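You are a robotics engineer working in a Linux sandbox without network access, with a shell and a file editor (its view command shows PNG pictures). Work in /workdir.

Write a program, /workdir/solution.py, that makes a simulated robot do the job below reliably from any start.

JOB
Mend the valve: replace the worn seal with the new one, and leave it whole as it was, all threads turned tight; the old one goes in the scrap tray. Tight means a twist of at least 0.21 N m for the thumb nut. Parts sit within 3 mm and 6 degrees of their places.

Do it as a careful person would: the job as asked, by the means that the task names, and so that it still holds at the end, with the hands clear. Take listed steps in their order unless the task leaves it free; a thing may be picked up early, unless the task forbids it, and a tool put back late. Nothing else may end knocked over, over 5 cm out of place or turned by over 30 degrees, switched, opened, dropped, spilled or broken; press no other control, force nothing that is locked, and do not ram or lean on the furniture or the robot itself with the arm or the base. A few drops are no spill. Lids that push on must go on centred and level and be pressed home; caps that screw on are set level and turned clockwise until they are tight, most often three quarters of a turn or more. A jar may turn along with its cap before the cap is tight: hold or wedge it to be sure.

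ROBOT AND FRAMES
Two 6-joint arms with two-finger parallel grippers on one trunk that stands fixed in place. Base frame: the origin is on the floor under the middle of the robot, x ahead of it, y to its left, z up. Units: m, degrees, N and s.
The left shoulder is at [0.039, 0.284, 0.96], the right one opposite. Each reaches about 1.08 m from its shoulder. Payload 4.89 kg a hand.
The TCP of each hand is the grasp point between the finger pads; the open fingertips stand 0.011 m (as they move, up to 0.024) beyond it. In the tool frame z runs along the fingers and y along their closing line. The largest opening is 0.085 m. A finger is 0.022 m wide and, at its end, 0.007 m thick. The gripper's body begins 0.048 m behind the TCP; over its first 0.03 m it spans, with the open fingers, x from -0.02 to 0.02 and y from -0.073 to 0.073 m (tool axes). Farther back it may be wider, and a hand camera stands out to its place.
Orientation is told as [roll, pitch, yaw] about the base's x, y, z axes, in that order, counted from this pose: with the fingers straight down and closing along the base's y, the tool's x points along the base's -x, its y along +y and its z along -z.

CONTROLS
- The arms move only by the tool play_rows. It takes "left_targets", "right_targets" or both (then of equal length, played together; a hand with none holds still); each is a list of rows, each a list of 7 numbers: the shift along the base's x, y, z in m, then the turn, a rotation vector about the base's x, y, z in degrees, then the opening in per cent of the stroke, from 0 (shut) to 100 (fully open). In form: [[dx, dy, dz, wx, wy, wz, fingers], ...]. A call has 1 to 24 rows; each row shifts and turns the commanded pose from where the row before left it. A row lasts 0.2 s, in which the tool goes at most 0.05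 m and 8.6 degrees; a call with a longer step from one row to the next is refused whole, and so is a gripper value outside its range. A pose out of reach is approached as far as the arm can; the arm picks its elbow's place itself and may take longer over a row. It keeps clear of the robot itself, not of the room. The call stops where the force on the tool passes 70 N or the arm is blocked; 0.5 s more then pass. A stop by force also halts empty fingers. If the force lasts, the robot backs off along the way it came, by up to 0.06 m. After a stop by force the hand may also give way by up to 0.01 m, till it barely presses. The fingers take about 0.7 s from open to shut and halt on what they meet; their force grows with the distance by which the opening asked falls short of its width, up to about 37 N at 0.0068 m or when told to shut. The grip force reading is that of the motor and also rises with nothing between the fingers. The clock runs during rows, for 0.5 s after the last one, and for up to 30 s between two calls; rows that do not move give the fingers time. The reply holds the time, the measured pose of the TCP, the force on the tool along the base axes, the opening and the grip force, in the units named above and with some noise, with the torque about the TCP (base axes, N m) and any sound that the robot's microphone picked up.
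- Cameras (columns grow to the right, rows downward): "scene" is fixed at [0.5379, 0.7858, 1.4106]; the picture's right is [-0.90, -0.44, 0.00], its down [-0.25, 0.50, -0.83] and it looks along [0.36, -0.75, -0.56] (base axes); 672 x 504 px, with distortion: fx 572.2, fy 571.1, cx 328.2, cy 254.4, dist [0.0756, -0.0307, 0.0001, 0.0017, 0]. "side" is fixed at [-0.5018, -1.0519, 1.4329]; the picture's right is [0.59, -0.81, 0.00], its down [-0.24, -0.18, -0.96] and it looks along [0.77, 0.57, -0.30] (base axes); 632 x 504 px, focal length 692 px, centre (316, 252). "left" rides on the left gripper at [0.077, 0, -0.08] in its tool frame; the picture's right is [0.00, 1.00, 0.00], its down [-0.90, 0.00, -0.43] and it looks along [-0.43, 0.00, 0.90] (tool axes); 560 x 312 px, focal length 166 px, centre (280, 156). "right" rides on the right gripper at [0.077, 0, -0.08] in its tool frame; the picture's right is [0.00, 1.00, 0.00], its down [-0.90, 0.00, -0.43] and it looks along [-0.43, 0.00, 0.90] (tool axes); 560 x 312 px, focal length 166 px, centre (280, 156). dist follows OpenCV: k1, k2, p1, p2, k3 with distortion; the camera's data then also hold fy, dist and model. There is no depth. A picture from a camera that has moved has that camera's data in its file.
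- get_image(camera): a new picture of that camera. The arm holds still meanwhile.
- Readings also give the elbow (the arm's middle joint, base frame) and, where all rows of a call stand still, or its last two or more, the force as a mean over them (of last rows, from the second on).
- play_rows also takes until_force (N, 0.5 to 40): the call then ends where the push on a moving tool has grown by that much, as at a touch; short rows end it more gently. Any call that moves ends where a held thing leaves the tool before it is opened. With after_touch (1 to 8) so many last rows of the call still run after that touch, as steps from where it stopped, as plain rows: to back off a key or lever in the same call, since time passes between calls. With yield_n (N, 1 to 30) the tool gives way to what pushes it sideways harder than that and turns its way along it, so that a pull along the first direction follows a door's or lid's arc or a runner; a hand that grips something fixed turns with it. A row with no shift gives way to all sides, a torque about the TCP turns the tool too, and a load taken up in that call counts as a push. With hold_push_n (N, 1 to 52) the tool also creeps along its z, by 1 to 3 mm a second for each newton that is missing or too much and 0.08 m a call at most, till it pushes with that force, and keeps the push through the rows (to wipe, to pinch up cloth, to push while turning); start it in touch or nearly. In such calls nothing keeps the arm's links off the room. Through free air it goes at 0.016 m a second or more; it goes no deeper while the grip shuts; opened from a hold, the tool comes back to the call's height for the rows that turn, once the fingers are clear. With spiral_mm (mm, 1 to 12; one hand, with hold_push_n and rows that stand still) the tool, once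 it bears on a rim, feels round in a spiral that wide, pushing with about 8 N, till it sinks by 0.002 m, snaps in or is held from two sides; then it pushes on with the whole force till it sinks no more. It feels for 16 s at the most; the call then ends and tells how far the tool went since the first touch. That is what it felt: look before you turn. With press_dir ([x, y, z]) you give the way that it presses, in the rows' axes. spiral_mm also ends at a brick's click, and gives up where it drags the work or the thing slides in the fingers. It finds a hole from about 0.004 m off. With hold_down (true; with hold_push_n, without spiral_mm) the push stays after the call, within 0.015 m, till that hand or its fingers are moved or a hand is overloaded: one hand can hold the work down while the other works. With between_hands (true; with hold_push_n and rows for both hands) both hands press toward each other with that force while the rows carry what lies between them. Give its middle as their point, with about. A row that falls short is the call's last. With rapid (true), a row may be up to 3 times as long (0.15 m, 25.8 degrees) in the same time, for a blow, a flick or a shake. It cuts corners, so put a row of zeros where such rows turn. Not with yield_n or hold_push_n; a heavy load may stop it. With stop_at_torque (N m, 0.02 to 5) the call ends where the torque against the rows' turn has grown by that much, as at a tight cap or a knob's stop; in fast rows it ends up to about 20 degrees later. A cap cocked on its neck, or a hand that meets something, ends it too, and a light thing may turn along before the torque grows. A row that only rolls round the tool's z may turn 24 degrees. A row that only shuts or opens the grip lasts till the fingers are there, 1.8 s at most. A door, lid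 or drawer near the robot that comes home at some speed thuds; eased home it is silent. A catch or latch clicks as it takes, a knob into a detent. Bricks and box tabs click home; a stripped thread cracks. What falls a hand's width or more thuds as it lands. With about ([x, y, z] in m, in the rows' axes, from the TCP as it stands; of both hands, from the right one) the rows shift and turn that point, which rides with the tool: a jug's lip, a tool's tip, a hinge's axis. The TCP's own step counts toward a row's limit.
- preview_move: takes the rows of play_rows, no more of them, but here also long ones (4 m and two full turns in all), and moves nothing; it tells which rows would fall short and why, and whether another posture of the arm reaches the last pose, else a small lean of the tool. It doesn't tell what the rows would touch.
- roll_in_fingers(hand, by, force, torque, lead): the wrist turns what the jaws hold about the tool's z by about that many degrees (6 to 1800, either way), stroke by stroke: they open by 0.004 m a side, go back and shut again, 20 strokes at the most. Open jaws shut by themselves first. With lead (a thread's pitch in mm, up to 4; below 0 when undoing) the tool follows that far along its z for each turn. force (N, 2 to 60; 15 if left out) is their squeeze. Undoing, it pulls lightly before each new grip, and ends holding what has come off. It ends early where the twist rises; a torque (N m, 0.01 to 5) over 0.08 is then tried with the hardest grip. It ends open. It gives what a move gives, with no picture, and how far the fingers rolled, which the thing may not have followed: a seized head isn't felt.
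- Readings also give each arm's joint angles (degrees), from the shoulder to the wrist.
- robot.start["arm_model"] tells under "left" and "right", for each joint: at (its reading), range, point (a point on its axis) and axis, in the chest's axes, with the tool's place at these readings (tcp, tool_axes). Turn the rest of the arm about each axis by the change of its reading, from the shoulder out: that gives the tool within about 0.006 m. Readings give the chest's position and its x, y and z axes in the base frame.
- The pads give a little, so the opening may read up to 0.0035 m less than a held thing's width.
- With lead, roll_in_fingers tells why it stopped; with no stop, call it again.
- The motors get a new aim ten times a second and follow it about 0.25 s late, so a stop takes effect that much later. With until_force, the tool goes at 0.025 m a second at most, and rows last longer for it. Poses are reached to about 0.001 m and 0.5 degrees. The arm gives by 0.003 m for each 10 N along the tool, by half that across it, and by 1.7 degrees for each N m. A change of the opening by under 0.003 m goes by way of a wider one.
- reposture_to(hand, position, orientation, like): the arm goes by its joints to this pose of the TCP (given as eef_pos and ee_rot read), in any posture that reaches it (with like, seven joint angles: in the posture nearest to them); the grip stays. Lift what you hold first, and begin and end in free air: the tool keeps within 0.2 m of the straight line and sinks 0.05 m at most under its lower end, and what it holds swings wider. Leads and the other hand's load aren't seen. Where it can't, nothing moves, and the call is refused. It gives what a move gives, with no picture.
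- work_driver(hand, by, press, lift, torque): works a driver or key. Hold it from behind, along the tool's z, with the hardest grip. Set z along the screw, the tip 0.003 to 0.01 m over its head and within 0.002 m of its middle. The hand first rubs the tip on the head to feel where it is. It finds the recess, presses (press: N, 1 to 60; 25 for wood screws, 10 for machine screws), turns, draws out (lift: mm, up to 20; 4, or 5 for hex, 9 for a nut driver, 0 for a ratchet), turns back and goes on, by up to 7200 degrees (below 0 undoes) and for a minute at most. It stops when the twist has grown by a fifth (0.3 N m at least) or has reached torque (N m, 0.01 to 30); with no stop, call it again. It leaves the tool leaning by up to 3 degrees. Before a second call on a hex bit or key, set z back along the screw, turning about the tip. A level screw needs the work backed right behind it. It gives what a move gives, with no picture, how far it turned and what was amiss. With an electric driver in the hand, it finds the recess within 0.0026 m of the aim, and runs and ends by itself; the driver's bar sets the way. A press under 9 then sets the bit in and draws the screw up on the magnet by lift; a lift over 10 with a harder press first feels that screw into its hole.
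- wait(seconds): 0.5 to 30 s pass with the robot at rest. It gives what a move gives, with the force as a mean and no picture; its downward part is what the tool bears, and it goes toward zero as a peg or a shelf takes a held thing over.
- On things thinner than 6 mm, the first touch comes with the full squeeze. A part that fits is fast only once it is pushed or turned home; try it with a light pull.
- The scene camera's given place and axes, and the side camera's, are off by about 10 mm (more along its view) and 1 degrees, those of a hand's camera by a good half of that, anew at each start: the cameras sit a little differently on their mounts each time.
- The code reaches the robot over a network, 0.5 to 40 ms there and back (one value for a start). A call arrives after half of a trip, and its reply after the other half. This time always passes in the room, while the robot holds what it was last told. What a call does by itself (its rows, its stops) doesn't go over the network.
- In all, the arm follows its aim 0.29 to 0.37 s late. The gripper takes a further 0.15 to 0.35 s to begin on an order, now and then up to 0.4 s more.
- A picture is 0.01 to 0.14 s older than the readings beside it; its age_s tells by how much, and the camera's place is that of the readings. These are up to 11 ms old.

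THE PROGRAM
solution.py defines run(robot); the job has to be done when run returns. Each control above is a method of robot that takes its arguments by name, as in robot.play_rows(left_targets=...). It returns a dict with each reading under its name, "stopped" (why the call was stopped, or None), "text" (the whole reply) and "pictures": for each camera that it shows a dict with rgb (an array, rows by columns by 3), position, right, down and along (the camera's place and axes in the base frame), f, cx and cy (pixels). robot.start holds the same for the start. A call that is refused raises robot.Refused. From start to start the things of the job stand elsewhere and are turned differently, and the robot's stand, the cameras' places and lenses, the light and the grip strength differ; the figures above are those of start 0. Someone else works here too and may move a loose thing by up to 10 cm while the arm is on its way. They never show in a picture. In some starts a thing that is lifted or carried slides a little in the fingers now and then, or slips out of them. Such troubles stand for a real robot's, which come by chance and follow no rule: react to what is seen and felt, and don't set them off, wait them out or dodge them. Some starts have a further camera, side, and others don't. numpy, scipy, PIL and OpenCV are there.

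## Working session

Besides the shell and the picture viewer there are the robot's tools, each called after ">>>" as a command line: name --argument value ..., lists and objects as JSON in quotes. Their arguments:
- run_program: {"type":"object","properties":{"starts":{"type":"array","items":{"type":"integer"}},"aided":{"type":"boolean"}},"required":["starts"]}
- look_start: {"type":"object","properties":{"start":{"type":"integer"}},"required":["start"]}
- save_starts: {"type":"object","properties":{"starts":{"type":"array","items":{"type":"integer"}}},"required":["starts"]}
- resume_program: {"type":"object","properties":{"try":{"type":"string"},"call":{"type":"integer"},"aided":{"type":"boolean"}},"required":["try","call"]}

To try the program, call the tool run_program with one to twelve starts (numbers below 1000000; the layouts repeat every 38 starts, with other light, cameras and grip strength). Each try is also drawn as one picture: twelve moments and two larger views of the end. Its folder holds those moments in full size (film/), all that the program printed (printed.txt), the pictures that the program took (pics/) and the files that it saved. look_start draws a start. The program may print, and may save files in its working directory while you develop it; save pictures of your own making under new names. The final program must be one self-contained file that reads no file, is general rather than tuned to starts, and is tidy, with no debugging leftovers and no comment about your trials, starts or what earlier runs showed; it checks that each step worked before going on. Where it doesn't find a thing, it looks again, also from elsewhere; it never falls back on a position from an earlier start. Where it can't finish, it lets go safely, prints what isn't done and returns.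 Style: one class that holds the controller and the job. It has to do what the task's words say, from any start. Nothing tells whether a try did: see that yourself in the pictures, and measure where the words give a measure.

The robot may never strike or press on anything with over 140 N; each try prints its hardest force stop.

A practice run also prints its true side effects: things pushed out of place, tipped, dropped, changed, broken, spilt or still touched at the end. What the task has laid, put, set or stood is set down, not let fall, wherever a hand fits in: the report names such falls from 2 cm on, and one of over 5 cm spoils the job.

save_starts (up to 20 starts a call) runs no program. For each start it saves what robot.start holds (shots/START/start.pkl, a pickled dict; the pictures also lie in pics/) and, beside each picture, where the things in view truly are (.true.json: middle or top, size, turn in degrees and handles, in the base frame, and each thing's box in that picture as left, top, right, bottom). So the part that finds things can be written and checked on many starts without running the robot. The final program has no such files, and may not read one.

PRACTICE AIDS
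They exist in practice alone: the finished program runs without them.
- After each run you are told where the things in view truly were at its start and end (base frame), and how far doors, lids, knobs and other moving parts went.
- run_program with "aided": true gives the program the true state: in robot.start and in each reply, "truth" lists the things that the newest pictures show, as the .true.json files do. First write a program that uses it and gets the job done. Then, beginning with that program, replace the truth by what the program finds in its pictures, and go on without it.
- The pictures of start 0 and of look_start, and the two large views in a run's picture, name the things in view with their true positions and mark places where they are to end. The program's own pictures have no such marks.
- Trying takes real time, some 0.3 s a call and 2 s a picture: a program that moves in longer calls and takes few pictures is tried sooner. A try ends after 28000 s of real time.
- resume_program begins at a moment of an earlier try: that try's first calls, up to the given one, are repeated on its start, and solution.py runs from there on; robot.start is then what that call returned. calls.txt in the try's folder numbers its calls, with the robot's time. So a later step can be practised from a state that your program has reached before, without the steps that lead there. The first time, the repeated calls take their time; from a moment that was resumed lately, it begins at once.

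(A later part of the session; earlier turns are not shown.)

```bash
cd /workdir && sed -n 1,420p dev/control.py
```

```text
# ---------------------------------------------------------------- the job

STROKE = 0.085                  # the gripper's full opening
OUTWARD = {'left': 1, 'right': -1}
SHOULDER = {side: pose(0.039, 0.284 * sign) for side, sign in OUTWARD.items()}      # in the base frame
REST = {side: pose(0.5, 0.45 * sign, 1.15) for side, sign in OUTWARD.items()}       # likewise
WORKPLACE = pose(0.7, 0, 0.85)                                                      # likewise: the middle of the search
TRIES = 6

HOVER = 0.075                   # the hand looks at a part from this far behind its grip
CRUISE = 0.11                   # the empty hand travels at this height
AISLE = 0.05                    # and on the near side of this x, clear of the instruction card
GATE = 0.21                     # beyond this y, a hand that is low over the table is clear of the valve
GAPE = 0.02                     # the fingers open this much wider than the part
STEEPEST = 66                   # the hand leans no more than this
CALIBRATION_VIEWS = [pose(z=0.2), pose(z=0.125, yaw=80), pose(0.06, z=0.12), pose(z=0.125, yaw=-80),
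                     pose(z=0.13, pitch=-28), pose(z=0.14, roll=25), pose(z=0.14, roll=-25)]

ON_SHAFT = 0.028                # below this height the cover is guided by the rotor's shaft
NUDGES = [pose(yaw=yaw) for yaw in (0, 1.2, -1.2, 2.4, -2.4)] + [pose(*shift) for shift in 0.0012 * np.vstack([np.eye(2), -np.eye(2)])]

PITCH = 0.001                   # of the studs' thread
THREAD = 0.0062                 # a nut rises this far before it is free
SWING = 280                     # the wrist's turn in one stroke
TIGHT, TIGHT_ENOUGH = 0.31, 0.25    # N m: the twist aimed at, and the least accepted when the fingers slip first
NUT_GRIP, STEM_GRIP = (part['lies'][0]['grips'][0] for part in (NUT, ROTOR))

# home: the part's place in the valve; entry: how far above it the part first meets another;
# parking: where it best waits on the table, as x and the distance sideways.
ITEMS = {
    'handle': dict(part=HANDLE, home=pose(z=0.0333, pitch=-2), entry=0.019, parking=(0.06, 0.28)),
    'left nut': dict(part=NUT, home=pose(y=STUD_OFFSET, z=0.009), entry=0.014, parking=(0.1, 0.2)),
    'right nut': dict(part=NUT, home=pose(y=-STUD_OFFSET, z=0.009), entry=0.014, parking=(0.1, 0.2)),
    'cover': dict(part=COVER, home=pose(), entry=0.052, parking=(0, 0.5)),
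    'rotor': dict(part=ROTOR, home=pose(z=-0.023), entry=0.023, parking=(0, 0.32)),
    'worn seal': dict(part=WORN_SEAL, home=pose(z=-0.028), entry=0.028, parking=(0.04, 0.3)),
    'new seal': dict(part=NEW_SEAL, home=pose(z=-0.028), entry=0.028, parking=(0, 0.3))}


class ValveMender:
    """Moves the arms, looks through their cameras and does the job. A step that fails raises RuntimeError."""

    def __init__(self, robot):
        self.robot = robot
        self.reading = robot.start
        self.side = 'left'                                      # the hand at work
        self.fingers = {side: STROKE for side in OUTWARD}       # the openings last asked for
        self.valve = {side: WORKPLACE for side in OUTWARD}      # the valve in the base frame, as each hand measures it
        self.mount = {side: inv(self.hand(side)) @ self.local(camera_of(robot.start['pictures'][side])) for side in OUTWARD}
        self.gripped = None                                     # the width of what the fingers last closed on
        self.tray = None
        # place: where it was last known to be; sure: whether it should still lie so; tipped: whether the fingers
        # have felt that it is not upright; held: its pose in the hand.
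        self.items = {name: dict(item, name=name, place=None, sure=True, tipped=False, held=None) for name, item in ITEMS.items()}

    # ------------------------------------------------------------ arms

    def local(self, frame):
        """A pose in the base frame, told in the valve's."""
        return inv(self.valve[self.side]) @ frame

    def hand(self, side=None):
        side = side or self.side
        roll, pitch, yaw = self.reading[side + '_ee_rot']
        return self.local(pose(*self.reading[side + '_eef_pos'], yaw, pitch, roll))

    def opening(self):
        return self.reading[self.side + '_opening']

    def torque(self):
        """The twist that resists a clockwise turn of the hand."""
        return self.reading[self.side + '_torque'][2]

    def bearing(self, frame):
        """The direction from the shoulder to a pose, which is the middle of the wrist's range of yaw there."""
        x, y = (frame - self.local(SHOULDER[self.side]))[:2, 3]
        return np.degrees(np.arctan2(y, x))

    def wrist(self, frame):
        """How far the hand, in a pose, is turned from the middle of its range."""
        return wrap(yaw_of(frame) - self.bearing(frame))

    def rows(self, steps):
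        axes, percent = self.valve[self.side][:3, :3], 100 * self.fingers[self.side] / STROKE
        return [[*map(float, [*axes @ step[:3], *axes @ step[3:], percent])] for step in steps]

    def play(self, steps, **options):
        """Play steps made of a shift and a rotation vector; returns why they were stopped, if they were."""
        for first in range(0, len(steps), 24):
            self.reading = self.robot.play_rows(**{self.side + '_targets': self.rows(steps[first:first + 24])}, **options)
            if self.reading['stopped']:
                break
        return self.reading['stopped']

    def way(self, start, end, step=0.04, turn=7.5):
        """Steps along the straight line between two poses, with the wrist turning the way that it can."""
        yaws = [self.bearing(frame) + self.wrist(frame) for frame in (start, end)]
        leans = Rotation.from_matrix([(pose(yaw=-yaw) @ frame)[:3, :3] for yaw, frame in zip(yaws, (start, end))])
        lean = (leans[1] * leans[0].inv()).as_rotvec(degrees=True)
        shift, swing = end[:3, 3] - start[:3, 3], yaws[1] - yaws[0]
        count = int(max(norm(shift) / step, (norm(lean) + abs(swing)) / turn)) + 1
        turns = [Rotation.from_euler('z', yaws[0] + swing * share, degrees=True)
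                 * Rotation.from_rotvec(lean * share, degrees=True) * leans[0] for share in np.linspace(0, 1, count + 1)]
        return [[*shift / count, *(after * before.inv()).as_rotvec(degrees=True)] for before, after in zip(turns, turns[1:])]

    def feel(self, target, force, step=0.003):
        """Go slowly toward a pose; tells whether the hand met something on the way."""
        stopped = self.play(self.way(self.hand(), target, step), until_force=force)
        self.check_hold()
        return bool(stopped)

    def move(self, target, step=0.04):
        stopped = self.play(self.way(self.hand(), target, step))
        if stopped:
            raise RuntimeError(f'the {self.side} hand was stopped ({stopped})')
        self.check_hold()

    def settle(self, target):
        """Go to a pose, and correct what the arm leaves over."""
        for _ in range(3):
            if np.abs(self.hand() - target)[:3, 3].max() < 0.0007 and angle_between(self.hand(), target) < 0.9:
                return
            self.move(target)
        if distance(self.hand(), target) > 0.003:
            raise RuntimeError(f'the {self.side} hand does not get to its place')

    def travel(self, target, height=CRUISE):
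        """Go up to a height, along the aisle, and down to a pose."""
        here = self.hand()
        if sideways(here, target) > 0.04 or angle_between(here, target) > 20:
            in_aisle = abs(here - target)[1, 3] > 0.1
            for end, near in zip((here, here, target, target), (False, in_aisle, in_aisle, False)):
                corner = end.copy()
                corner[0, 3], corner[2, 3] = min(end[0, 3], AISLE) if near else end[0, 3], max(end[2, 3], height)
                if distance(self.hand(), corner) > 0.004 or angle_between(self.hand(), corner) > 10:
                    self.move(corner)
        if distance(self.hand(), target) > 0.002 or angle_between(self.hand(), target) > 1:
            self.move(target)

    def gape(self, opening):
        if self.fingers[self.side] != opening:
            self.fingers[self.side] = opening
            self.play([np.zeros(6)])

    def holds(self):
        """Whether the fingers still have what they closed on; slack fingers are given time to close."""
        if self.reading[self.side + '_grasp_force'] < 15:
            self.play([np.zeros(6)] * 3)
        return abs(self.opening() - self.gripped) < 0.004

    def check_hold(self):
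        for item in self.items.values():
            if item['held'] is not None and not self.holds():
                raise RuntimeError(f"the {item['name']} has slipped out of the fingers")

    def reaches(self, target):
        """Whether the hand gets to a pose, coming along its fingers, with some reach to spare."""
        angle = np.radians(self.bearing(target))
        behind = pose(0.012 * np.cos(angle), 0.012 * np.sin(angle)) @ target @ pose(z=0.1)
        steps = self.way(self.hand(), behind, 0.5, 30) + [[*-0.1 * target[:3, 2], 0, 0, 0]]
        text = self.robot.preview_move(**{self.side + '_targets': self.rows(steps)})['text']
        return 'fall short' not in text

    def withdraw(self):
        """Take the hand at work up and out of the way."""
        rest = self.local(REST[self.side])
        if distance(self.hand(), rest) > 0.02:
            self.travel(rest)

    def use(self, side):
        if side != self.side:
            self.withdraw()
            self.side = side

    # ------------------------------------------------------------ seeing

    def look(self):
        picture = self.robot.get_image(camera=self.side)['pictures'][self.side]
        return make_view(picture, self.hand() @ self.mount[self.side], self.hand(), self.opening())

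    def look_from(self, viewpoint):
        self.travel(viewpoint)
        self.gape(STROKE)
        return self.look()

    @staticmethod
    def valve_in(view, around, yaws, least):
        """The closed valve's pose as one view shows it near a pose, or None."""
        found = [candidate for rise in np.arange(-0.06, 0.061, 0.015)
                 for candidate in candidates([view], CLOSED_VALVE, raised(level(around), rise), 0.1)]
        fits = [fit([view], CLOSED_VALVE, place @ pose(yaw=yaw), (0.01, 0.01, 0.015, 0, 0, 6))
                for place in ranked(found)[:4] for yaw in yaws]
        place, _, support = max(fits, key=lambda result: result[2], default=(None, None, 0))
        return place if support > least else None

    def find_valve(self):
        """Find the valve's blue cover in all cameras at once, then look at it from straight above."""
        views = []
        for name, picture in self.robot.start['pictures'].items():
            camera = self.local(camera_of(picture))
            if name != 'side':
                views.append(make_view(picture, camera, camera @ inv(self.mount[name]) if name in OUTWARD else None, STROKE))
        self.use('right')
        for viewpoint in (None, pose(-0.05, -0.25, 0.4), pose(-0.05, 0.1, 0.4)):
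            if viewpoint is not None:
                views.append(self.look_from(viewpoint))
            found = [candidate for height in np.arange(-0.25, 0.2, 0.02)
                     for candidate in candidates(views, CLOSED_VALVE, pose(z=height), 0.4)]
            if found:
                rough = ranked(found)[0]
                self.move(raised(rough, 0.24))
                views.append(self.look())
                valve = self.valve_in(views[-1], rough, range(-80, 81, 10), 0.62)
                if valve is not None:
                    self.valve = {side: WORKPLACE @ valve for side in OUTWARD}
                    return
        raise RuntimeError('the valve is not to be seen')

    def calibrate(self, side):
        """Measure the valve's pose and the way a hand's camera really sits, from several sides and slants."""
        self.use(side)
        views, sightings = [], []
        for viewpoint in CALIBRATION_VIEWS:
            view = self.look_from(viewpoint)
            seen = self.valve_in(view, pose(), [0], 0.55)
            if seen is not None:
                views.append(view)
                sightings.append(seen[:3, 3])
        if len(views) < len(CALIBRATION_VIEWS) - 2:
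            raise RuntimeError(f'the {side} camera does not show the valve clearly')
        equations = np.vstack([np.hstack([np.eye(3), -view['camera'][:3, :3]]) for view in views])
        centre, offset = np.split(np.linalg.lstsq(equations, np.concatenate(sightings), rcond=None)[0], 2)
        for view in views:
            view['camera'] = view['camera'] @ pose(*offset)
        valve, error, support = fit(views, CLOSED_VALVE, pose(*centre), (0.01, 0.01, 0.01, 0, 0, 5),
                                    mount_spread=(0.01, 0.01, 0.01, 1, 1, 1))
        if support < 0.58 or norm(offset) > 0.04:
            raise RuntimeError(f'the views of the {side} camera disagree')
        self.valve[side], self.mount[side] = self.valve[side] @ valve, self.mount[side] @ pose(*offset) @ error

    def calibrate_both(self):
        for side in (self.side, other(self.side)):
            self.calibrate(side)
        if distance(*self.valve.values()) > 0.004:
            raise RuntimeError('the two hands disagree about the place of the valve')

    def survey(self):
        """Look over the table on each side for the scrap tray and the new seal, and share the parts out between the hands."""
        seal = self.items['new seal']
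        for x, y, z in ((0.03, 0.33, 0.2), (-0.03, 0.45, 0.15), (0.03, 0.2, 0.15), (-0.05, 0.33, 0.3)):
            for side in (self.side, other(self.side)):
                if self.tray is None or seal['place'] is None:
                    self.use(side)
                    view = self.look_from(pose(x, y * OUTWARD[side], z))
                    if self.tray is None:
                        self.tray = next(iter(recognise([view], TRAY, patches_on_table(view, TRAY, 0.35), least=0.55)), None)
                    if seal['place'] is None:
                        seal['place'] = next(iter(recognise([view], NEW_SEAL, patches_on_table(view, NEW_SEAL, 0.3), least=0.55)), None)
        if self.tray is None or seal['place'] is None:
            raise RuntimeError('the scrap tray or the new seal is not to be seen')
        for item in self.items.values():
            if item is not seal:
                item['place'] = item['home']
            beside = item['home'] if item['part'] is NUT else seal['place'] if item['name'] in ('new seal', 'handle') else self.tray
            item['side'] = 'left' if beside[1, 3] > 0 else 'right'

    def find_tray(self):
        """Look at the tray anew from the aisle."""
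        y = self.tray[1, 3]
        for viewpoint in (pose(AISLE, y, 0.15), pose(AISLE, y - 0.08, 0.2), pose(AISLE, y + 0.08, 0.25)):
            view = self.look_from(viewpoint)
            found = recognise([view], TRAY, [self.tray] + patches_on_table(view, TRAY, 0.35), least=0.55)
            if found:
                self.tray = found[0]
                return
        raise RuntimeError('the scrap tray is not to be seen')

    @staticmethod
    def note(item, views, place):
        """Note an item's place; where it stands at home or on the table, its height and lean are known."""
        part = item['part']
        for support in (item['home'], raised(lie_of(part, place)['rest'], TABLE)):
            standing = pose(yaw=yaw_of(place @ inv(support))) @ support
            standing[:2, 3] = place[:2, 3]
            if distance(standing, place) < (0.0015 if part is NUT else 0.0035) and angle_between(standing, place) < 4:
                place = fit(views, part, standing, (0.002, 0.002, 0, 0, 0, 2), frame=level(standing), reaches=(3, 2, 1.5))[0]
                break
        item['place'], item['sure'] = place, True

    def sightings(self, item, views, starts, least):
        """The poses that the views bear out for an item, leaving out those of its twin."""
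        part = item['part']
        twins = [middle(part, twin['place']) for twin in self.others(item) if twin['part'] is part and twin['sure']]
        return [place for place in recognise(views, part, starts, LOOSE, least)
                if all(distance(middle(part, place), twin) > 0.02 for twin in twins) and not (item['tipped'] and upright(part, place))]

    def inspect(self, item, rough):
        """Look closely, from two sides, at what may be the item; tells whether it is."""
        part, views = item['part'], []
        x, y, z = centre = middle(part, rough)[:3, 3]
        by_valve, beyond = np.hypot(x, y) < 0.17, max(x - AISLE, 0)
        height = max(0.11, 1.4 * beyond)
        outward = 0.04 * np.sign(y) * (by_valve and z < -0.02)
        facing = pose(x - beyond, y + outward, z + height, pitch=-np.degrees(np.arctan2(beyond, height)))
        for sign in (1, -1):
            viewpoint = facing @ pose(y=-0.02 * sign, yaw=35 * sign)
            while viewpoint[2, 3] < CRUISE and not self.clear(item, raised(viewpoint, -0.02), STROKE):
                viewpoint = raised(viewpoint, 0.02)
            views.append(self.look_from(viewpoint))
        starts = [rough] + guesses(part, patches(views, part, centre, 0.05, [TABLE, *(LEDGES if by_valve else ())], 3))
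        if part is not NUT and part is not HANDLE:
            starts += tumbled(views, part, np.array([x, y, max(z, TABLE + 0.03)]))
        found = self.sightings(item, views, starts, 0.5 if part is HANDLE else 0.56)
        if found:
            self.note(item, views, found[0])
        return bool(found)

    def search(self, item):
        """Look for an item from above its last known place, then from higher up and from other places."""
        part, last = item['part'], item['place']
        x, y = min(last[0, 3], AISLE), last[1, 3]
        viewpoints = [(x, y, 0.12), (x - 0.06, y, 0.2), (x, y + 0.12, 0.14), (x, y - 0.12, 0.14), (-0.15, y, 0.14)]
        viewpoints += [(0.03, OUTWARD[self.side] * across, 0.2) for across in (-0.2, 0.0, 0.2, 0.4)]
        explained = [self.items[name]['place'] for name in ('handle', 'rotor') if part is WORN_SEAL]      # grey like it
        for viewpoint in viewpoints:
            view = self.look_from(pose(*viewpoint))
            on_table, on_valve = patches_on_table(view, part, 0.25), patches([view], part, (0, 0), 0.13, LEDGES, 12 if part is NUT else 5)
            found = self.sightings(item, [view], guesses(part, on_table + on_valve), 0.5)
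            if part is not NUT and part is not HANDLE:      # at a slant it shows only as a patch of its colour
                found += [place for place in on_table[:2] + on_valve[:2] if place[0, 3] < 0.24
                          and all(sideways(place, known) > 0.04 for known in explained)]
            for _ in range(3):
                if found:
                    if self.inspect(item, found[0]):
                        return
                    explained.append(found[0])
                    found = [place for place in found if sideways(place, found[0]) > 0.04]
        item['side'] = other(self.side)
        raise RuntimeError(f"the {item['name']} is not to be seen")

    def find(self, item):
        """See where an item is now."""
        place, found = item['place'], []
        if item['sure']:
            if sideways(self.hand(), place) > 0.1:
                self.travel(pose(min(place[0, 3], AISLE), place[1, 3], 0.12))
            view = self.look()
            found = recognise([view], item['part'], [place])
        if found:
            self.note(item, [view], found[0])
        else:
            self.search(item)
        return item['place']

    def measure_hold(self, item):
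        """See how the item sits in the fingers now. Mostly it sinks or twists a little, so that is tried first."""
        self.check_hold()
        view, part, hand = self.look(), item['part'], self.hand()
        pads, round_hub = hand @ pose(z=-0.016), part['period'] in (60, 180)
        yaws = (0, 5, -5, 10, -10) if round_hub else (0,)
        usual = [pose(0, 0, z, yaw) for z in (0, -0.005) for yaw in yaws]
        rare = [pose(x, 0, z, 0, pitch) for x in (-0.005, 0, 0.005) for z in (0, -0.006) for pitch in range(-30, 31, 15)]
        best, needed = None, 0.45
        for slides, along, tilt, margin in ((usual, 0.0005, 1, 0), (rare, 0.003, 4, 0.08)):
            needed += margin * (best is not None)
            for slide in slides:
                place, _, support = fit([view], part, pads @ slide @ inv(pads) @ hand @ item['held'],
                                        (along, 0.0007, 0.003, 0.7, tilt, 4 if round_hub else 0.3), frame=pads)
                if support > needed and colour_share(view, part, place) > 0.3:
                    best, needed = place, support + 0.01
            if needed > 0.65:
                break
        if best is None:
            raise RuntimeError(f"the {item['name']} is not seen in the fingers")
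        item['held'] = inv(hand) @ best

    # ------------------------------------------------------------ planning

    def others(self, item):
        return [thing for thing in self.items.values() if thing is not item and thing['place'] is not None]

    def parking(self, item):
        """A free spot on the table, on the side of the hand at work."""
        part, sign = item['part'], OUTWARD[self.side]
        taken = cKDTree(np.vstack([outline(TRAY, self.tray)] + [outline(thing['part'], thing['place']) for thing in self.others(item)])[:, :2])
        wish = pose(item['parking'][0], sign * item['parking'][1], TABLE)
        depth = part['edges'][:, 0]
        spots = [pose(x, sign * y, TABLE) for x in np.arange(-0.06, 0.11, 0.02) for y in np.arange(0.2, 0.53, 0.02)
                 if x + depth.min() > -0.11 and x + depth.max() < 0.13]
        return min(spots, key=lambda spot: distance(spot, wish) + 20 * max(0, 0.033 - taken.query(outline(part, spot)[:, :2])[0].min()))

    def clear(self, item, hand, opening):
        """Whether the hand, in a pose, keeps off the table, the valve, the card and the other parts."""
        points = apply(hand, hand_outline(opening))
        things = self.others(item) + [dict(part=TRAY, place=self.tray)] * (item['part'] is not WORN_SEAL)
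        return ((points[:, 2] > relief(*points[:, :2].T) - 0.0008).all()
                and (hand @ pose(z=0.24))[0, 3] < max(hand[0, 3], AISLE) + 0.04
                and not any(covers(thing['part'], apply(inv(thing['place']), points)) for thing in things))

    def plan(self, item, goal):
        """Choose how to grip an item and where to take it: its pose in the hand, its width, and that place.

        The place is the goal if that can be done, else one on the table where the item lies better than now.
        """
        part, place, spot = item['part'], item['place'], self.parking(item)
        way, yaws, options, known = lie_of(part, place), range(-150, 181, 30), [], {}
        for index, grip in enumerate(way['grips']):
            ends = [(0, goal)] if upright(part, place) and index == 0 else []
            for attitude in [way['rest']] + [righting @ inv(grip['frame']) for righting in grip['rightings']]:
                better = attitude[2, 2] > place[2, 2] + 0.3
                if better or attitude is way['rest']:
                    ends += [(1000 + 4 * lean_of(attitude) if better else 2000 + 3 * abs(yaw),
                              stood(part, pose(yaw=yaw) @ attitude, spot)) for yaw in yaws]
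            for tilt in grip['tilts']:
                held = holding(grip, tilt)
                for cost, end in ends if lean_of(place @ inv(held)) < STEEPEST else ():
                    hands = [frame @ inv(held) for frame in (place, end)]
                    if all(lean_of(hand) < STEEPEST and abs(self.wrist(hand)) < 155 for hand in hands):
```

```bash
cd /workdir && sed -n 420,800p dev/control.py
```

```text
                    if all(lean_of(hand) < STEEPEST and abs(self.wrist(hand)) < 155 for hand in hands):
                        cost += abs(tilt - 5) + sum(0.04 * lean_of(hand) ** 2 + 0.3 * abs(self.wrist(hand)) for hand in hands)
                        options.append((cost, held, grip['width'], end, hands))

        def within_reach(hand):
            key = hand.round(4).tobytes()
            if key not in known:
                known[key] = self.reaches(hand)
            return known[key]

        for _, held, width, end, (grasp, arrival) in sorted(options, key=lambda option: option[0]):
            arrivals = [arrival] + laying_down(part, end, arrival)[-1:]
            if (all(self.clear(item, hand, width + 0.005) for hand in arrivals) and self.clear(item, grasp, width)
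                    and all(self.clear(item, grasp @ pose(z=back), width + GAPE) for back in (0, HOVER / 2, HOVER))
                    and all(within_reach(hand) for hand in [grasp] + arrivals)):
                return held, width, end
        item['side'], item['sure'] = other(self.side), False
        raise RuntimeError(f"the {self.side} hand does not get at the {item['name']}")

    # ------------------------------------------------------------ handling

    def approach(self, item, goal):
        """Come to just over an item, following it if it has been moved; returns the plan for it."""
        for _ in range(TRIES):
            place = item['place'] = squared(item['part'], item['place'])
            held, width, end = self.plan(item, goal)
            hover = place @ inv(held) @ pose(z=HOVER)
            self.gape(width + GAPE)
            self.travel(hover)
            seen = self.find(item)
            if distance(seen, place) < 0.01 and angle_between(squared(item['part'], seen), place) < 8:
                item['place'] = squared(item['part'], seen)
                self.gape(width + GAPE)
                self.travel(hover)
                return held, width, end
        raise RuntimeError(f"the {item['name']} does not stay in its place")

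    def descend(self, item, grasp):
        """Bring the open fingers down round an item."""
        if self.feel(grasp @ pose(z=0.028), 8, 0.005) or self.feel(grasp, 6, 0.005) and distance(self.hand(), grasp) > 0.003:
            raise RuntimeError(f"something is in the way of the {item['name']}")

    def close_on(self, item, width):
        self.gape(0)
        self.gripped = self.opening()
        if abs(self.gripped - width) > 0.004:
            self.gape(width + GAPE)
            raise RuntimeError(f"the fingers did not close on the {item['name']}")

    def pinch_stem(self, place, held):
        """Close on the rotor's square end, turning the hand until the flats lie on the pads; returns the hand's pose."""
        for yaw in (0, 30, -30):
            grasp = place @ pose(yaw=yaw) @ inv(held)
            self.gape(STEM_GRIP['width'] + GAPE)
            self.settle(grasp)
            self.gape(0)
            if self.opening() < STEM_GRIP['width'] + 0.0015:
                break
        return grasp

    def pick(self, item, goal):
        """Take an item up; returns the place that it can be taken to."""
        held, width, end = self.approach(item, goal)
        part, place = item['part'], item['place']
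        grasp, at_home = place @ inv(held), sideways(place, item['home']) < 0.008 and distance(place, item['home']) < 0.03
        if at_home and part is NUT:
            self.unscrew(item)
            return end
        item['sure'] = False        # until it has come away with the hand
        self.descend(item, grasp)
        if part is ROTOR and width == STEM_GRIP['width']:
            grasp = self.pinch_stem(place, held)
        self.settle(grasp)
        self.close_on(item, width)
        item['tipped'] = part is HANDLE and not at_home and 0.023 < self.opening() < 0.0268     # its hub is wider than high
        if item['tipped']:
            self.gape(width + GAPE)
            self.back_off()
            raise RuntimeError('the handle lies on its side')
        item['held'] = held
        lifted = raised(grasp, item['entry'] + 0.005 if at_home else 0.012)
        if self.feel(lifted, 20, 0.005) or distance(self.hand(), lifted) > 0.005:
            item['held'] = None
            raise RuntimeError(f"the {item['name']} did not come away with the hand")
        return end

    def carry(self, item, goal):
        """Take the held item to a pose, no higher than it has to be over the valve and over the table."""
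        part, to_hand = item['part'], inv(item['held'])
        stops = [self.hand() @ item['held'], goal]
        points = np.vstack([outline(thing['part'], thing['place']) for thing in self.others(item)])
        off_path = cKDTree(np.linspace(stops[0][:2, 3], goal[:2, 3], 30)).query(points[:, :2])[0]
        low = points[norm(points[:, :2], axis=1) > 0.11, 2].max(initial=TABLE + 0.025) + 0.018
        high = points[off_path < part['radius'] + 0.05, 2].max(initial=STUD_TOP) + 0.018
        turning_over = stops[0][2, :3] @ goal[2, :3] < 0.9
        beside = [stop[1, 3] for stop in stops if abs(stop[1, 3]) > GATE]
        if len(beside) == 1 and not turning_over:
            stops.insert(1, stood(part, goal, pose(0, np.sign(beside[0]) * GATE, low)))
        for start, end in zip(stops, stops[1:]):
            over_valve = min(abs(start[1, 3]), abs(end[1, 3])) < GATE - 0.001 or start[1, 3] * end[1, 3] < 0
            hang = max((stop @ to_hand)[2, 3] - lowest(part, stop) for stop in (start, end))
            self.travel(end @ to_hand, (high if over_valve or turning_over else low) + hang)

    def release(self, item):
        """Let go and draw the hand back; a hand that leans opens as far as the table lets it."""
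        hand = self.hand()
        item['sure'] = upright(item['part'], item['place']) and lean_of(hand @ item['held']) < 15
        item['place'], item['held'] = hand @ item['held'], None
        rooms = [room for room in (0.005, GAPE, 2 * GAPE) if self.clear(item, hand, self.opening() + room)]
        self.gape(self.opening() + (max(rooms, default=0.005) if lean_of(hand) > 48 else GAPE))
        self.back_off()

    def back_off(self):
        self.play([[*self.hand()[:3, 2] * step, 0, 0, 0] for step in (0.004, 0.007, 0.01, 0.014, 0.018, 0.022)])

    def set_down(self, item, goal):
        """Lower the item until it stands on the table or in the tray, and let go."""
        self.carry(item, raised(goal, 0.04))
        if upright(item['part'], item['place']) and lean_of(goal) < 15:
            self.measure_hold(item)
        target = goal @ inv(item['held'])
        under, over = (0.008, 0.006) if lean_of(goal) < 15 else (0.06, 0.02)      # what is turned over may swing in the fingers
        if not self.feel(raised(target, 2 * over), 4, 0.005) and not self.feel(raised(target, -under), 3):
            raise RuntimeError(f"the {item['name']} does not come to stand")
        if (self.hand() - target)[2, 3] > over:
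            raise RuntimeError(f"something is in the way of the {item['name']}")
        for hand in laying_down(item['part'], self.hand() @ item['held'], self.hand()):
            self.feel(hand, 15, 0.005)
        self.release(item)

    def work_in(self, item, target):
        """Feel for the way in where an item has caught; tells whether it has got to its target."""
        def short():
            self.check_hold()
            return (self.hand() - target)[2, 3]

        def press(force, **options):
            self.play([np.zeros(6)] * 3, hold_push_n=force, press_dir=[0, 0, -1], **options)

        slack = 0.006 if item['part'] is HANDLE else 0.002      # the handle sinks home when let go
        if short() > slack:
            press(4)
        for _ in range(3):
            before = short()
            if before < (ON_SHAFT if item['part'] is COVER else slack):
                break
            press(6, spiral_mm=3)
            if before - short() < 0.001:
                break
        for nudge in NUDGES if item['part'] is COVER else ():       # a spiral on the shaft would turn the rotor
            if slack < short() < ON_SHAFT:
                self.move(raised(nudge @ target, short() + 0.002))
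                self.feel(raised(nudge @ target, -0.004), 4, 0.002)
        return short() < slack and sideways(self.hand(), target) < 0.0055

    def insert(self, item, goal):
        """Lower the item into its place in the valve, and let go."""
        entry = item['entry'] + (item['home'] - goal)[2, 3]
        for _ in range(3):
            self.carry(item, raised(goal, entry + 0.014))
            self.measure_hold(item)
            target = goal @ inv(item['held'])
            aside = np.zeros(2)
            if item['part'] is COVER:       # it has to get onto the rotor's shaft first, wherever that stands
                aside = (self.items['rotor']['place'] - goal)[:2, 3]
            self.settle(pose(*aside, entry + 0.003) @ target)
            for height in np.append(np.arange(entry - 0.002, 0, -0.005), -0.004):
                if self.feel(pose(*aside * (height > ON_SHAFT), height) @ target, 4, 0.002):
                    break
            if self.work_in(item, target):
                self.release(item)
                item['place'] = level(item['place']) @ pose(*-goal[:3, 3]) @ goal
                return
            self.feel(raised(self.hand(), entry + 0.005 - (self.hand() - target)[2, 3]), 20, 0.005)
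        raise RuntimeError(f"the {item['name']} does not go into its place")

    def recover(self):
        """Set down what a failed step has left in the hand, and open the fingers."""
        for item in self.items.values():
            if item['held'] is not None:
                if self.holds():
                    self.carry(item, stood(item['part'], self.hand() @ item['held'], raised(self.parking(item), 0.045)))
                item['place'], item['held'], item['sure'] = self.hand() @ item['held'], None, False
        if self.fingers[self.side] == 0:
            if self.opening() > 0.004:
                self.feel(raised(self.hand(), TABLE - self.hand()[2, 3]), 3)
            self.gape(self.opening() + GAPE)
            self.back_off()

    def bring(self, item, goal, put, arrived):
        """Move an item to its goal, first laying it better on the table if need be, until it is seen to have arrived."""
        self.use(item['side'])
        if (not item['sure'] or arrived(item['place'])) and arrived(self.find(item)):
            return
        for _ in range(TRIES):
            end = self.pick(item, goal)
            (put if end is goal else self.set_down)(item, end)
            if arrived(self.find(item)):
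                return
            if end is goal:
                break
        raise RuntimeError(f"the {item['name']} is not where it should be")

    # ------------------------------------------------------------ thumb nuts

    def over_nut(self, item, rise, yaw):
        """The hand's pose for gripping a nut that is so far up its stud."""
        return level(raised(item['home'], rise), yaw) @ inv(holding(NUT_GRIP))

    def wind_up(self, item, rise, way):
        """Turn the open hand back for a new stroke in the given direction, and grip the nut."""
        self.gape(NUT_GRIP['width'] + GAPE)
        turn = -way * SWING / 2 - self.wrist(self.hand())
        count = int(abs(turn) / 22) + 1
        self.play([[0, 0, 0, 0, 0, turn / count]] * count)
        self.settle(self.over_nut(item, rise, yaw_of(self.hand())))
        self.close_on(item, NUT_GRIP['width'])

    def room(self):
        """How far the hand can still turn clockwise in this stroke."""
        return self.wrist(self.hand()) + SWING / 2

    def turn_nut(self, angle, count, **options):
        """Turn the gripped nut in equal rows, following its thread; anticlockwise counts as positive."""
        return self.play([[0, 0, PITCH * angle / count / 360, 0, 0, angle / count]] * count, **options)

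    def reach_for_nut(self, item):
        """Bring the open fingers round a nut on its stud; returns how far up the nut is."""
        rise = np.clip((item['place'] - item['home'])[2, 3], 0, THREAD)
        grasp = self.over_nut(item, rise, 0)
        self.gape(NUT_GRIP['width'] + GAPE)
        self.travel(raised(grasp, HOVER))
        self.descend(item, grasp)
        return rise

    def unscrew(self, item):
        """Undo a nut stroke by stroke until it comes off at a light pull."""
        rise = self.reach_for_nut(item)
        for _ in range(16):
            self.wind_up(item, min(rise, THREAD), 1)
            self.turn_nut(SWING, 14)
            rise += PITCH * SWING / 360
            if rise > THREAD - 0.001:
                before, item['held'] = self.hand(), holding(NUT_GRIP)
                if not self.feel(raised(before, 0.004), 4, 0.001):
                    self.move(self.over_nut(item, THREAD + 0.004, 0))
                    if not self.feel(raised(self.hand(), 0.016), 6):
                        return
                item['held'] = None
                self.move(before)
        self.gape(NUT_GRIP['width'] + GAPE)
        raise RuntimeError(f"the {item['name']} does not come off")

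    def tighten(self, item, rise):
        """Turn the gripped nut on in small steps until it is tight, slips or runs free; returns the twist reached."""
        twists, reached = [], 0
        while reached < TIGHT and len(twists) < (30 if reached > 0.1 else 8):
            if self.room() < (0 if twists else 50):
                self.wind_up(item, rise, -1)
            self.turn_nut(-4, 1)
            twists.append(self.torque())
            reached = max(reached, sum(twists[-3:]) / 3)
        return reached

    def screw_down(self, item):
        """Run a nut down its stud, stroke by stroke, and tighten it; returns the twist reached."""
        rise = self.reach_for_nut(item)
        self.wind_up(item, rise, -1)
        seated, reached = rise < 0.0005, 0
        for _ in range(20):
            if seated:
                reached = self.tighten(item, rise)
                if reached > TIGHT_ENOUGH:
                    break
            if self.room() < 20:
                self.wind_up(item, rise, -1)
            if rise > THREAD - 0.002:
                self.play([[0, 0, -0.0006, 0, 0, 0]])       # a light push starts the thread
            room = self.room()
            stopped = self.turn_nut(-room, int(room / (20 if rise > 0.0015 else 12)) + 1, stop_at_torque=0.12)
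            seated = bool(stopped) or self.torque() > 0.12
            rise = max(rise - PITCH * (room - self.room()) / 360, 0)
        self.turn_nut(1, 1)
        self.gape(NUT_GRIP['width'] + GAPE)
        self.back_off()
        return reached

    # ------------------------------------------------------------ steps

    @staticmethod
    def sits(item, place, goal, tolerance):
        askew = lean_of(place) if item['part'] is ROTOR else angle_between(squared(item['part'], place), goal)
        return distance(place, goal) < tolerance and askew < 5

    def take_off(self, name):
        item = self.items[name]
        self.use(item['side'])
        self.bring(item, self.parking(item) @ item['part']['lies'][0]['rest'], self.set_down,
                   lambda place: upright(item['part'], place) and place[2, 3] < TABLE + 0.006)

    def scrap(self):
        def in_tray(place):
            return np.abs(inv(self.tray) @ place)[:3, 3].max() < 0.022

        item = self.items['worn seal']
        self.use('left' if self.tray[1, 3] > 0 else 'right')
        self.find_tray()
        self.bring(item, level(self.tray) @ pose(-0.005, 0, 0.004), self.set_down, in_tray)
        self.find_tray()
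        if not in_tray(item['place']):
            raise RuntimeError('the worn seal is not in the tray')

    def put_in(self, name):
        item = self.items[name]
        tolerance = 0.004 if name in ('handle', 'rotor') else 0.0025      # the rotor is loose until the cover is on
        self.bring(item, item['home'], self.insert, lambda place: self.sits(item, place, item['home'], tolerance))

    def straighten_rotor(self):
        """Turn the rotor so that its square end fits the handle."""
        rotor, held = self.items['rotor'], holding(STEM_GRIP)
        grasp = rotor['home'] @ inv(held)
        self.gape(STEM_GRIP['width'] + GAPE)
        self.travel(raised(grasp, HOVER))
        self.descend(rotor, grasp)
        self.pinch_stem(rotor['home'], held)
        self.settle(grasp)
        self.gape(STEM_GRIP['width'] + GAPE)
        self.back_off()

    def put_on_handle(self):
        handle = self.items['handle']
        self.use(handle['side'])
        if not handle['sure']:
            self.find(handle)
        if handle['place'][2, 3] < 0:
            self.straighten_rotor()
        self.put_in('handle')

    def fasten(self, name):
        item = self.items[name]
        home = item['home']
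        self.bring(item, raised(home, THREAD), self.insert,
                   lambda place: sideways(place, home) < 0.003 and self.sits(item, place, raised(home, THREAD / 2), 0.007))
        self.use('left' if home[1, 3] > 0 else 'right')
        reached = self.screw_down(item)
        item['place'] = home
        if distance(self.find(item), home) > 0.002:
            self.take_off(name)
            raise RuntimeError(f'the {name} did not run down onto the cover')
        if reached < TIGHT_ENOUGH:
            raise RuntimeError(f'the {name} does not get tight')

    def attempt(self, step, *arguments):
        """Do a step, and do it anew when it fails; tells whether it is done."""
        for _ in range(TRIES):
            try:
                self.recover()
                step(*arguments)
                return True
            except (RuntimeError, self.robot.Refused) as trouble:
                print(f'Trouble: {trouble}.')
        return False

    def work(self):
        steps = [('find the valve', self.find_valve), ('calibrate the cameras', self.calibrate_both),
                 ('find the scrap tray and the new seal', self.survey)]
        steps += [(f'take off the {name}', self.take_off, name) for name in ('handle', 'right nut', 'left nut', 'cover', 'rotor')]
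        steps += [('put the worn seal in the scrap tray', self.scrap)]
        steps += [(f'put in the {name}', self.put_in, name) for name in ('new seal', 'rotor', 'cover')]
        steps += [(f'screw down the {name}', self.fasten, name) for name in ('left nut', 'right nut')]
        steps += [('put on the handle', self.put_on_handle)]
        while steps and self.attempt(*steps[0][1:]):
            steps.pop(0)
        self.attempt(self.withdraw)
        print('Not done: ' + '; '.join(step[0] for step in steps) + '.' if steps else 'The valve is mended.')


def run(robot):
    ValveMender(robot).work()
```

```bash
cd /workdir && sed -n 1,330p dev/vision.py
```

```text
"""Replace the seal of a multiport valve with a two-armed robot.

The hand cameras are first calibrated on the closed valve. Every part is then found by its colour,
measured by fitting its edges, and measured once more in the fingers before it is fitted by touch.
Lengths are in m, angles in degrees, and poses are 4 x 4 matrices, told in the valve's frame.
"""
import cv2
import numpy as np
from numpy.linalg import inv, norm
from scipy.spatial import cKDTree
from scipy.spatial.transform import Rotation


# ---------------------------------------------------------------- poses

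def pose(x=0.0, y=0.0, z=0.0, yaw=0.0, pitch=0.0, roll=0.0):
    """A shift, then turns about z, about the turned y and about the turned x."""
    result = np.eye(4)
    result[:3, :3] = Rotation.from_euler('xyz', [roll, pitch, yaw], degrees=True).as_matrix()
    result[:3, 3] = x, y, z
    return result


def twist(step):
    """The pose made of a shift and a rotation vector."""
    result = np.eye(4)
    result[:3, :3] = Rotation.from_rotvec(step[3:], degrees=True).as_matrix()
    result[:3, 3] = step[:3]
    return result


def apply(frame, points):
    return points @ frame[:3, :3].T + frame[:3, 3]


def raised(frame, height):
    return pose(z=height) @ frame


def level(frame, yaw=0.0):
    return pose(*frame[:3, 3], yaw)


def distance(first, second):
    return norm((first - second)[:3, 3])


def sideways(first, second):
    return norm((first - second)[:2, 3])


def angle_between(first, second):
    return np.degrees(Rotation.from_matrix(first[:3, :3].T @ second[:3, :3]).magnitude())


def other(side):
    return 'left' if side == 'right' else 'right'


def yaw_of(frame):
    """The turn about the vertical that is left when the lean is taken out."""
    return np.degrees(np.arctan2(frame[1, 0] - frame[0, 1], frame[0, 0] + frame[1, 1]))


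def lean_of(frame):
    return np.degrees(np.arccos(np.clip(frame[2, 2], -1, 1)))


def wrap(angle, period=360.0):
    return (angle + period / 2) % period - period / 2


# ---------------------------------------------------------------- shapes

def circle(radius, z, x=0.0, y=0.0):
    """Edge points and their tangents, as rows of six numbers."""
    angle = np.linspace(0, 2 * np.pi, int(np.clip(radius * 2000, 12, 110)), endpoint=False)
    cos, sin = np.cos(angle), np.sin(angle)
    return np.column_stack([x + radius * cos, y + radius * sin, z + 0 * cos, -sin, cos, 0 * cos])


def line(start, end):
    start, end = np.array(start, float), np.array(end, float)
    length = norm(end - start)
    count = max(4, int(length / 0.003))
    points = start + np.outer((np.arange(count) + 0.5) / count, end - start)
    return np.hstack([points, np.tile((end - start) / length, (count, 1))])


def rectangle(x0, x1, y0, y1, z):
    corners = [(x0, y0, z), (x1, y0, z), (x1, y1, z), (x0, y1, z)]
    return np.vstack([line(corners[i - 1], corners[i]) for i in range(4)])


def box(x0, x1, y0, y1, z0, z1):
    uprights = [line((x, y, z0), (x, y, z1)) for x in (x0, x1) for y in (y0, y1)]
    return np.vstack([rectangle(x0, x1, y0, y1, z0), rectangle(x0, x1, y0, y1, z1), *uprights])


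def moved(edges, frame):
    return np.hstack([apply(frame, edges[:, :3]), edges[:, 3:] @ frame[:3, :3].T])


def cylinder(radius, z0, z1, x=0.0, y=0.0):
    """A solid: whether it is round, its lowest corner and its highest corner."""
    return True, np.array([x - radius, y - radius, z0]), np.array([x + radius, y + radius, z1])


def block(x0, x1, y0, y1, z0, z1):
    return False, np.array([x0, y0, z0]), np.array([x1, y1, z1])


def hidden(solids, eye, points):
    """Which of the points lie behind one of the solids, seen from the eye."""
    rays = points - eye
    rays[np.abs(rays) < 1e-9] = 1e-9
    result = np.zeros(len(points), bool)
    for is_round, low, high in solids:
        low, high = low + 0.0003, high - 0.0003
        first, second = (low - eye) / rays, (high - eye) / rays
        enter, leave = np.minimum(first, second).max(1), np.maximum(first, second).min(1)
        if is_round:
            offset, flat = eye[:2] - (low + high)[:2] / 2, rays[:, :2]
            a, b = (flat ** 2).sum(1), flat @ offset
            root = np.sqrt(np.maximum(b ** 2 - a * (offset @ offset - (high[0] - low[0]) ** 2 / 4), 0))
            enter, leave = np.maximum(enter, (-b - root) / a), np.minimum(leave, (-b + root) / a)
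        result |= (enter < leave) & (enter < 1) & (leave > 0)
    return result


def fingertip(opening):
    """How far the fingertips stand beyond the TCP."""
    return 0.024 - 0.013 * (opening / 0.085) ** 2.3


def gripper_solids(opening):
    """The gripper, a little oversize, in the hand's frame: z up along the fingers, x away from the camera."""
    tip, gap = -fingertip(opening), opening / 2
    solids = [block(-0.03, 0.03, -0.08, 0.08, 0.046, 0.07)]
    for side in (1, -1):
        solids.append(block(-0.0125, 0.0125, *sorted([side * (gap - 0.0012), side * (gap + 0.011)]), tip - 0.0015, 0.05))
        solids.append(block(-0.016, 0.016, *sorted([side * (gap + 0.003), side * (gap + 0.022)]), tip + 0.026, 0.05))
        solids.append(block(-0.021, 0.021, *sorted([side * gap, side * (gap + 0.045)]), tip + 0.042, 0.06))
    return solids


def hand_outline(opening):
    """Points on the fingers, the gripper's body, the wrist and the camera, in the hand's frame."""
    gap = opening / 2
    rises, depths, widths = np.transpose([
        (0, 0.011, gap + 0.007), (0.025, 0.011, gap + 0.011), (0.05, 0.016, gap + 0.032), (0.08, 0.021, 0.053 + 0.55 * gap),
        (0.1, 0.038, 0.062 + 0.35 * gap), (0.15, 0.042, 0.045), (0.26, 0.065, 0.065)])
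    points = [(x * np.interp(rise, rises, depths), y, rise - fingertip(opening))
              for rise in np.arange(0, 0.26, 0.01) for x in (-1, 0, 1)
              for y in np.linspace(-1, 1, 9) * np.interp(rise, rises, widths) if abs(y) > gap or rise > 0.065]
    return np.vstack([points, box(-0.093, -0.061, -0.016, 0.016, 0.064, 0.096)[:, :3]])


# ---------------------------------------------------------------- the valve and its parts

# The valve's frame has its origin in the middle of the rim, x away from the robot and y along the two studs.
TABLE, FLOOR = -0.1, -0.028        # the heights of the table and of the seat of the seal
STUD_OFFSET, STUD_TOP = 0.08, 0.023
STUDS = (-STUD_OFFSET, STUD_OFFSET)


def relief(x, y):
    """The height of the valve's body, its pipes, its base plate and the table."""
    radius, heading = np.hypot(x, y), np.arctan2(y, -x)
    off_pipe = radius * abs(np.sin(np.radians(wrap(np.degrees(heading), 120))))
    return np.select([radius < 0.055, (radius < 0.072) | (np.hypot(x, abs(y) - STUD_OFFSET) < 0.016),
                      (radius < 0.105) & (off_pipe < 0.027), (abs(x) < 0.09) & (abs(y) < 0.11)],
                     [FLOOR, 0, -0.033, -0.088], TABLE)


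# Turns of a gripped part that bring it nearer to upright.
QUARTER_TURNS = [pose(pitch=90), pose(pitch=-90)]
SIDE_TIPS = [pose(roll=60), pose(roll=-60)]
TURNS_OVER = [pose(pitch=angle) for angle in (120, -120, 110, -110)]
ALL_ROUND = (0, 30, -30, 60, -60, 90, -90, 120, -120, 150, -150, 180)
TILTS = (0, 15, 25, 35, 45, -20, -35, -55)      # how far the fingers may point away from the hand's camera


def grips(frame, width, turns=ALL_ROUND, rightings=(), shift=0.0, tilts=TILTS):
    """Ways to grip a part. A grip's frame is the pose of the fingertips in the part's; width is the part's there."""
    return [dict(frame=frame @ pose(yaw=turn) @ pose(shift), width=width, rightings=rightings, tilts=tilts) for turn in turns]


def rim_grips(radius, thickness):
    """Grips on the two faces of a disc that stands on its edge."""
    return [grip for yaw in ALL_ROUND for grip in grips(
        pose(yaw=yaw) @ pose(radius - 0.016, 0, thickness / 2, pitch=90), thickness, (90, -90), SIDE_TIPS, tilts=(0, 15, -20))]


def end_grips(frame, width):
    """Grips on an end of a part that lies upside down; the hand may only lean outward, along the frame's x."""
    return grips(frame, width, [0], TURNS_OVER, tilts=(0, -20, -55)) + grips(frame, width, [180], TURNS_OVER, tilts=(0, 25, 45))


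def lie(rest, ways_to_grip, yaws=(0,)):
    """A way in which a part can lie: its pose on a level support, its grips and the turns to try when looking for it."""
    return dict(rest=rest, grips=ways_to_grip, yaws=yaws)


def nut_lie(rest, turns, shift, yaws=(0,)):
    return lie(rest, grips(inv(rest) @ pose(z=0.0015), 0.028, turns, QUARTER_TURNS, shift), yaws)


def handle_lie(roll, height, droop, first_grips=()):
    lever_grips = grips(pose(-0.035, 0, 0.0167, roll=-roll) @ pose(z=-0.002), 0.018, (0, 180), SIDE_TIPS if abs(roll) == 90 else ())
    return lie(pose(z=height, pitch=-droop, roll=roll) @ pose(z=-0.0127), [*first_grips, *lever_grips])


SPOKE = np.vstack([line((side, 0.015, z), (side, 0.042, z)) for side in (-0.0025, 0.0025) for z in (0, 0.005)])
HUB_TOP = circle(0.0095, 0.02)
HANDLE_BLOCKS = [(-0.0137, 0.0137, -0.014, 0.014, 0, 0.0252), (-0.0846, -0.0152, -0.0079, 0.0079, 0.0087, 0.0247),
                 (0, 0.0266, -0.004, 0.004, 0.0118, 0.0201)]

# A part's frame is at its foot, turned as in the valve. `top` is the height of its main upper face, `footprint` tells
# which points of that plane it covers, and it looks the same after a turn by `period`. Its first lie is the upright
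# one, whose first grip is the one to fit it with.
NUT = dict(
    colour='yellow', top=0.017, period=0, radius=0.0145,
    footprint=lambda x, y: np.hypot(x, y) < 0.0145,
    solids=[cylinder(0.0144, 0.006, 0.017), cylinder(0.008, 0, 0.017)],
    edges=np.vstack([circle(0.0144, 0.017), circle(0.0029, 0.017), circle(0.0144, 0.006), circle(0.008, 0), circle(0.0029, 0)]),
    lies=[lie(pose(), grips(pose(z=0.004), 0.028)),
          nut_lie(pose(0.0115, 0, 0.0135, pitch=-90), (0, 180), 0, ALL_ROUND),
          nut_lie(pose(z=0.017, pitch=180), ALL_ROUND, 0.003)])
COVER = dict(
    colour='blue', top=0.009, period=180, radius=0.094,
    footprint=lambda x, y: (np.hypot(x, y) < 0.068) | (np.hypot(x, abs(y) - STUD_OFFSET) < 0.0135),
    solids=[cylinder(0.068, 0, 0.009), cylinder(0.02, 0, 0.029)] + [cylinder(0.0135, 0, 0.009, y=y) for y in STUDS],
    edges=np.vstack([circle(0.068, 0), circle(0.068, 0.009), circle(0.02, 0.029), circle(0.0097, 0), circle(0.0097, 0.029)]
                    + [circle(radius, z, y=y) for y in STUDS for radius in (0.0135, 0.0037) for z in (0, 0.009)]),
    lies=[lie(pose(), grips(pose(z=0.0135), 0.04) + rim_grips(0.068, 0.009)),
          lie(pose(z=0.029, pitch=180), end_grips(pose(0, 0.079, 0.017, 90, roll=180), 0.027)
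              + end_grips(pose(0, -0.079, 0.017, -90, roll=180), 0.027) + rim_grips(0.068, 0.009))])
ROTOR = dict(
    colour='white', top=0.019, period=90, radius=0.052,
    footprint=lambda x, y: np.hypot(x, y) < 0.052,
    solids=[cylinder(0.052, 0, 0.019), cylinder(0.0083, 0, 0.058), block(-0.0055, 0.0055, -0.0055, 0.0055, 0, 0.074)],
    edges=np.vstack([circle(0.012, 0), circle(0.052, 0), circle(0.052, 0.019), circle(0.0083, 0.058),
                     rectangle(-0.0045, 0.0045, -0.0045, 0.0045, 0.0745)]),
    lies=[lie(pose(), grips(pose(z=0.06), 0.011, (0, 90, -90, 180)) + rim_grips(0.052, 0.019), range(0, 90, 15)),
          lie(pose(z=0.052, pitch=130), rim_grips(0.052, 0.019), ())])
NEW_SEAL = dict(
    colour='red', top=0.005, period=60, radius=0.053,
    footprint=lambda x, y: (np.hypot(x, y) < 0.053) & (
        (abs(np.hypot(x, y) - 0.028) > 0.017) | (np.hypot(x, y) * abs(np.sin(3 * np.arctan2(x, y))) < 0.009)),
    solids=[cylinder(0.053, 0, 0.005), cylinder(0.011, 0, 0.02)],
    edges=np.vstack([circle(radius, z) for radius in (0.045, 0.053) for z in (0, 0.005)] + [HUB_TOP]
                    + [moved(SPOKE, pose(yaw=yaw)) for yaw in range(0, 360, 60)]),
    lies=[lie(pose(), grips(pose(z=0.0065), 0.022)),
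          lie(pose(z=0.02, pitch=180), [grip for yaw in range(0, 360, 60) for grip in grips(
              pose(yaw=yaw) @ pose(0.049, 0, 0.008, roll=180), 0.009, (90, -90), TURNS_OVER)])])
WORN_SEAL = dict(NEW_SEAL, colour='grey')
HANDLE = dict(
    colour='grey', top=0.022, period=360, radius=0.086,
    footprint=lambda x, y: (np.maximum(abs(x), abs(y)) < 0.014) | ((abs(y) < 0.007) & (x > -0.086) & (x < 0.029)),
    solids=[block(*size) for size in HANDLE_BLOCKS],
    edges=np.vstack([box(*size) for size in HANDLE_BLOCKS] + [rectangle(-0.006, 0.006, -0.006, 0.006, 0)]),
    lies=[handle_lie(0, 0.0141, 6.3, grips(pose(z=0.003), 0.028, (0, 180))), handle_lie(90, 0.0147, 4.3),
          handle_lie(-90, 0.0147, 4.3), handle_lie(180, 0.0132, 1.5, end_grips(pose(-0.068, 0, 0.0225, pitch=180), 0.018))])
TRAY = dict(
    colour='yellow', top=0.024, bottom=0.002, period=90, radius=0.106,
    footprint=lambda x, y: np.maximum(abs(x), abs(y)) < 0.075,
    solids=[],
    edges=rectangle(-0.075, 0.075, -0.075, 0.075, 0.025),
    lies=[lie(pose(), [])])
CLOSED_VALVE = dict(
    COVER,
    footprint=lambda x, y: np.hypot(x, y) < 0.068, period=0,
    solids=[cylinder(0.068, 0, 0.009), block(-0.016, 0.031, -0.016, 0.016, 0, 0.061),
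            block(-0.089, 0, -0.011, 0.011, 0.038, 0.058)] + [cylinder(0.0143, 0, 0.026, y=y) for y in STUDS],
    edges=np.vstack([circle(0.068, 0.009)] + [circle(radius, 0.026, y=y) for y in STUDS for radius in (0.0142, 0.0033)]))


def outline(part, place):
    return apply(place, part['edges'][:, :3])


def lie_of(part, place):
    return max(part['lies'], key=lambda way: way['rest'][2, :3] @ place[2, :3])


def upright(part, place):
    return lie_of(part, place) is part['lies'][0]


def squared(part, place):
    """Of the poses that an upright part looks the same in, the one that is turned least."""
    yaw = wrap(yaw_of(place), part['period']) if part['period'] else 0
    return place @ pose(yaw=yaw - yaw_of(place)) if upright(part, place) else place


def middle(part, place):
    return place @ pose(z=0.6 * part['top'])


def lowest(part, place):
    return outline(part, place)[:, 2].min()


def stood(part, attitude, spot):
    """The pose of a part that is turned like attitude, with its lowest point at the height of a spot, over that spot."""
    return pose(*(spot - attitude)[:2, 3], spot[2, 3] - lowest(part, attitude)) @ attitude


def holding(grip, tilt=0):
    """A part's pose in the hand that has it at a grip, with the fingers leaning away from the camera by tilt."""
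    sin, cos = np.sin(np.radians(tilt)), np.cos(np.radians(tilt))
    return inv(grip['frame'] @ pose(-0.021 * sin, 0, fingertip(grip['width']) * cos + 0.011 * abs(sin), pitch=-tilt))


def laying_down(part, place, hand):
    """The way of a hand that has a steep cover or handle by its upper end, and lets it swing flat between the pads."""
    if part is not COVER and part is not HANDLE or not 50 < lean_of(place) < 80:
        return []
    points, pads = outline(part, place), (hand @ pose(z=-0.017))[:3, 3]
    arm = pads - points[points[:, 2].argmin()]
    slopes = np.linspace(np.arcsin(min((pads[2] - TABLE) / norm(arm), 1)), 0.3, 5)
    arc = norm(arm) * np.column_stack([np.outer(np.cos(slopes), arm[:2] / norm(arm[:2])), np.sin(slopes)])
    return [pose(*point - arc[0]) @ hand for point in arc[1:]]


def covers(part, points):
    """Whether one of the points, given in the part's frame, is inside the part."""
    x, y, z = points.T
    return (part['footprint'](x, y) & (z > 0) & (z < part['top'])).any() or any(
```

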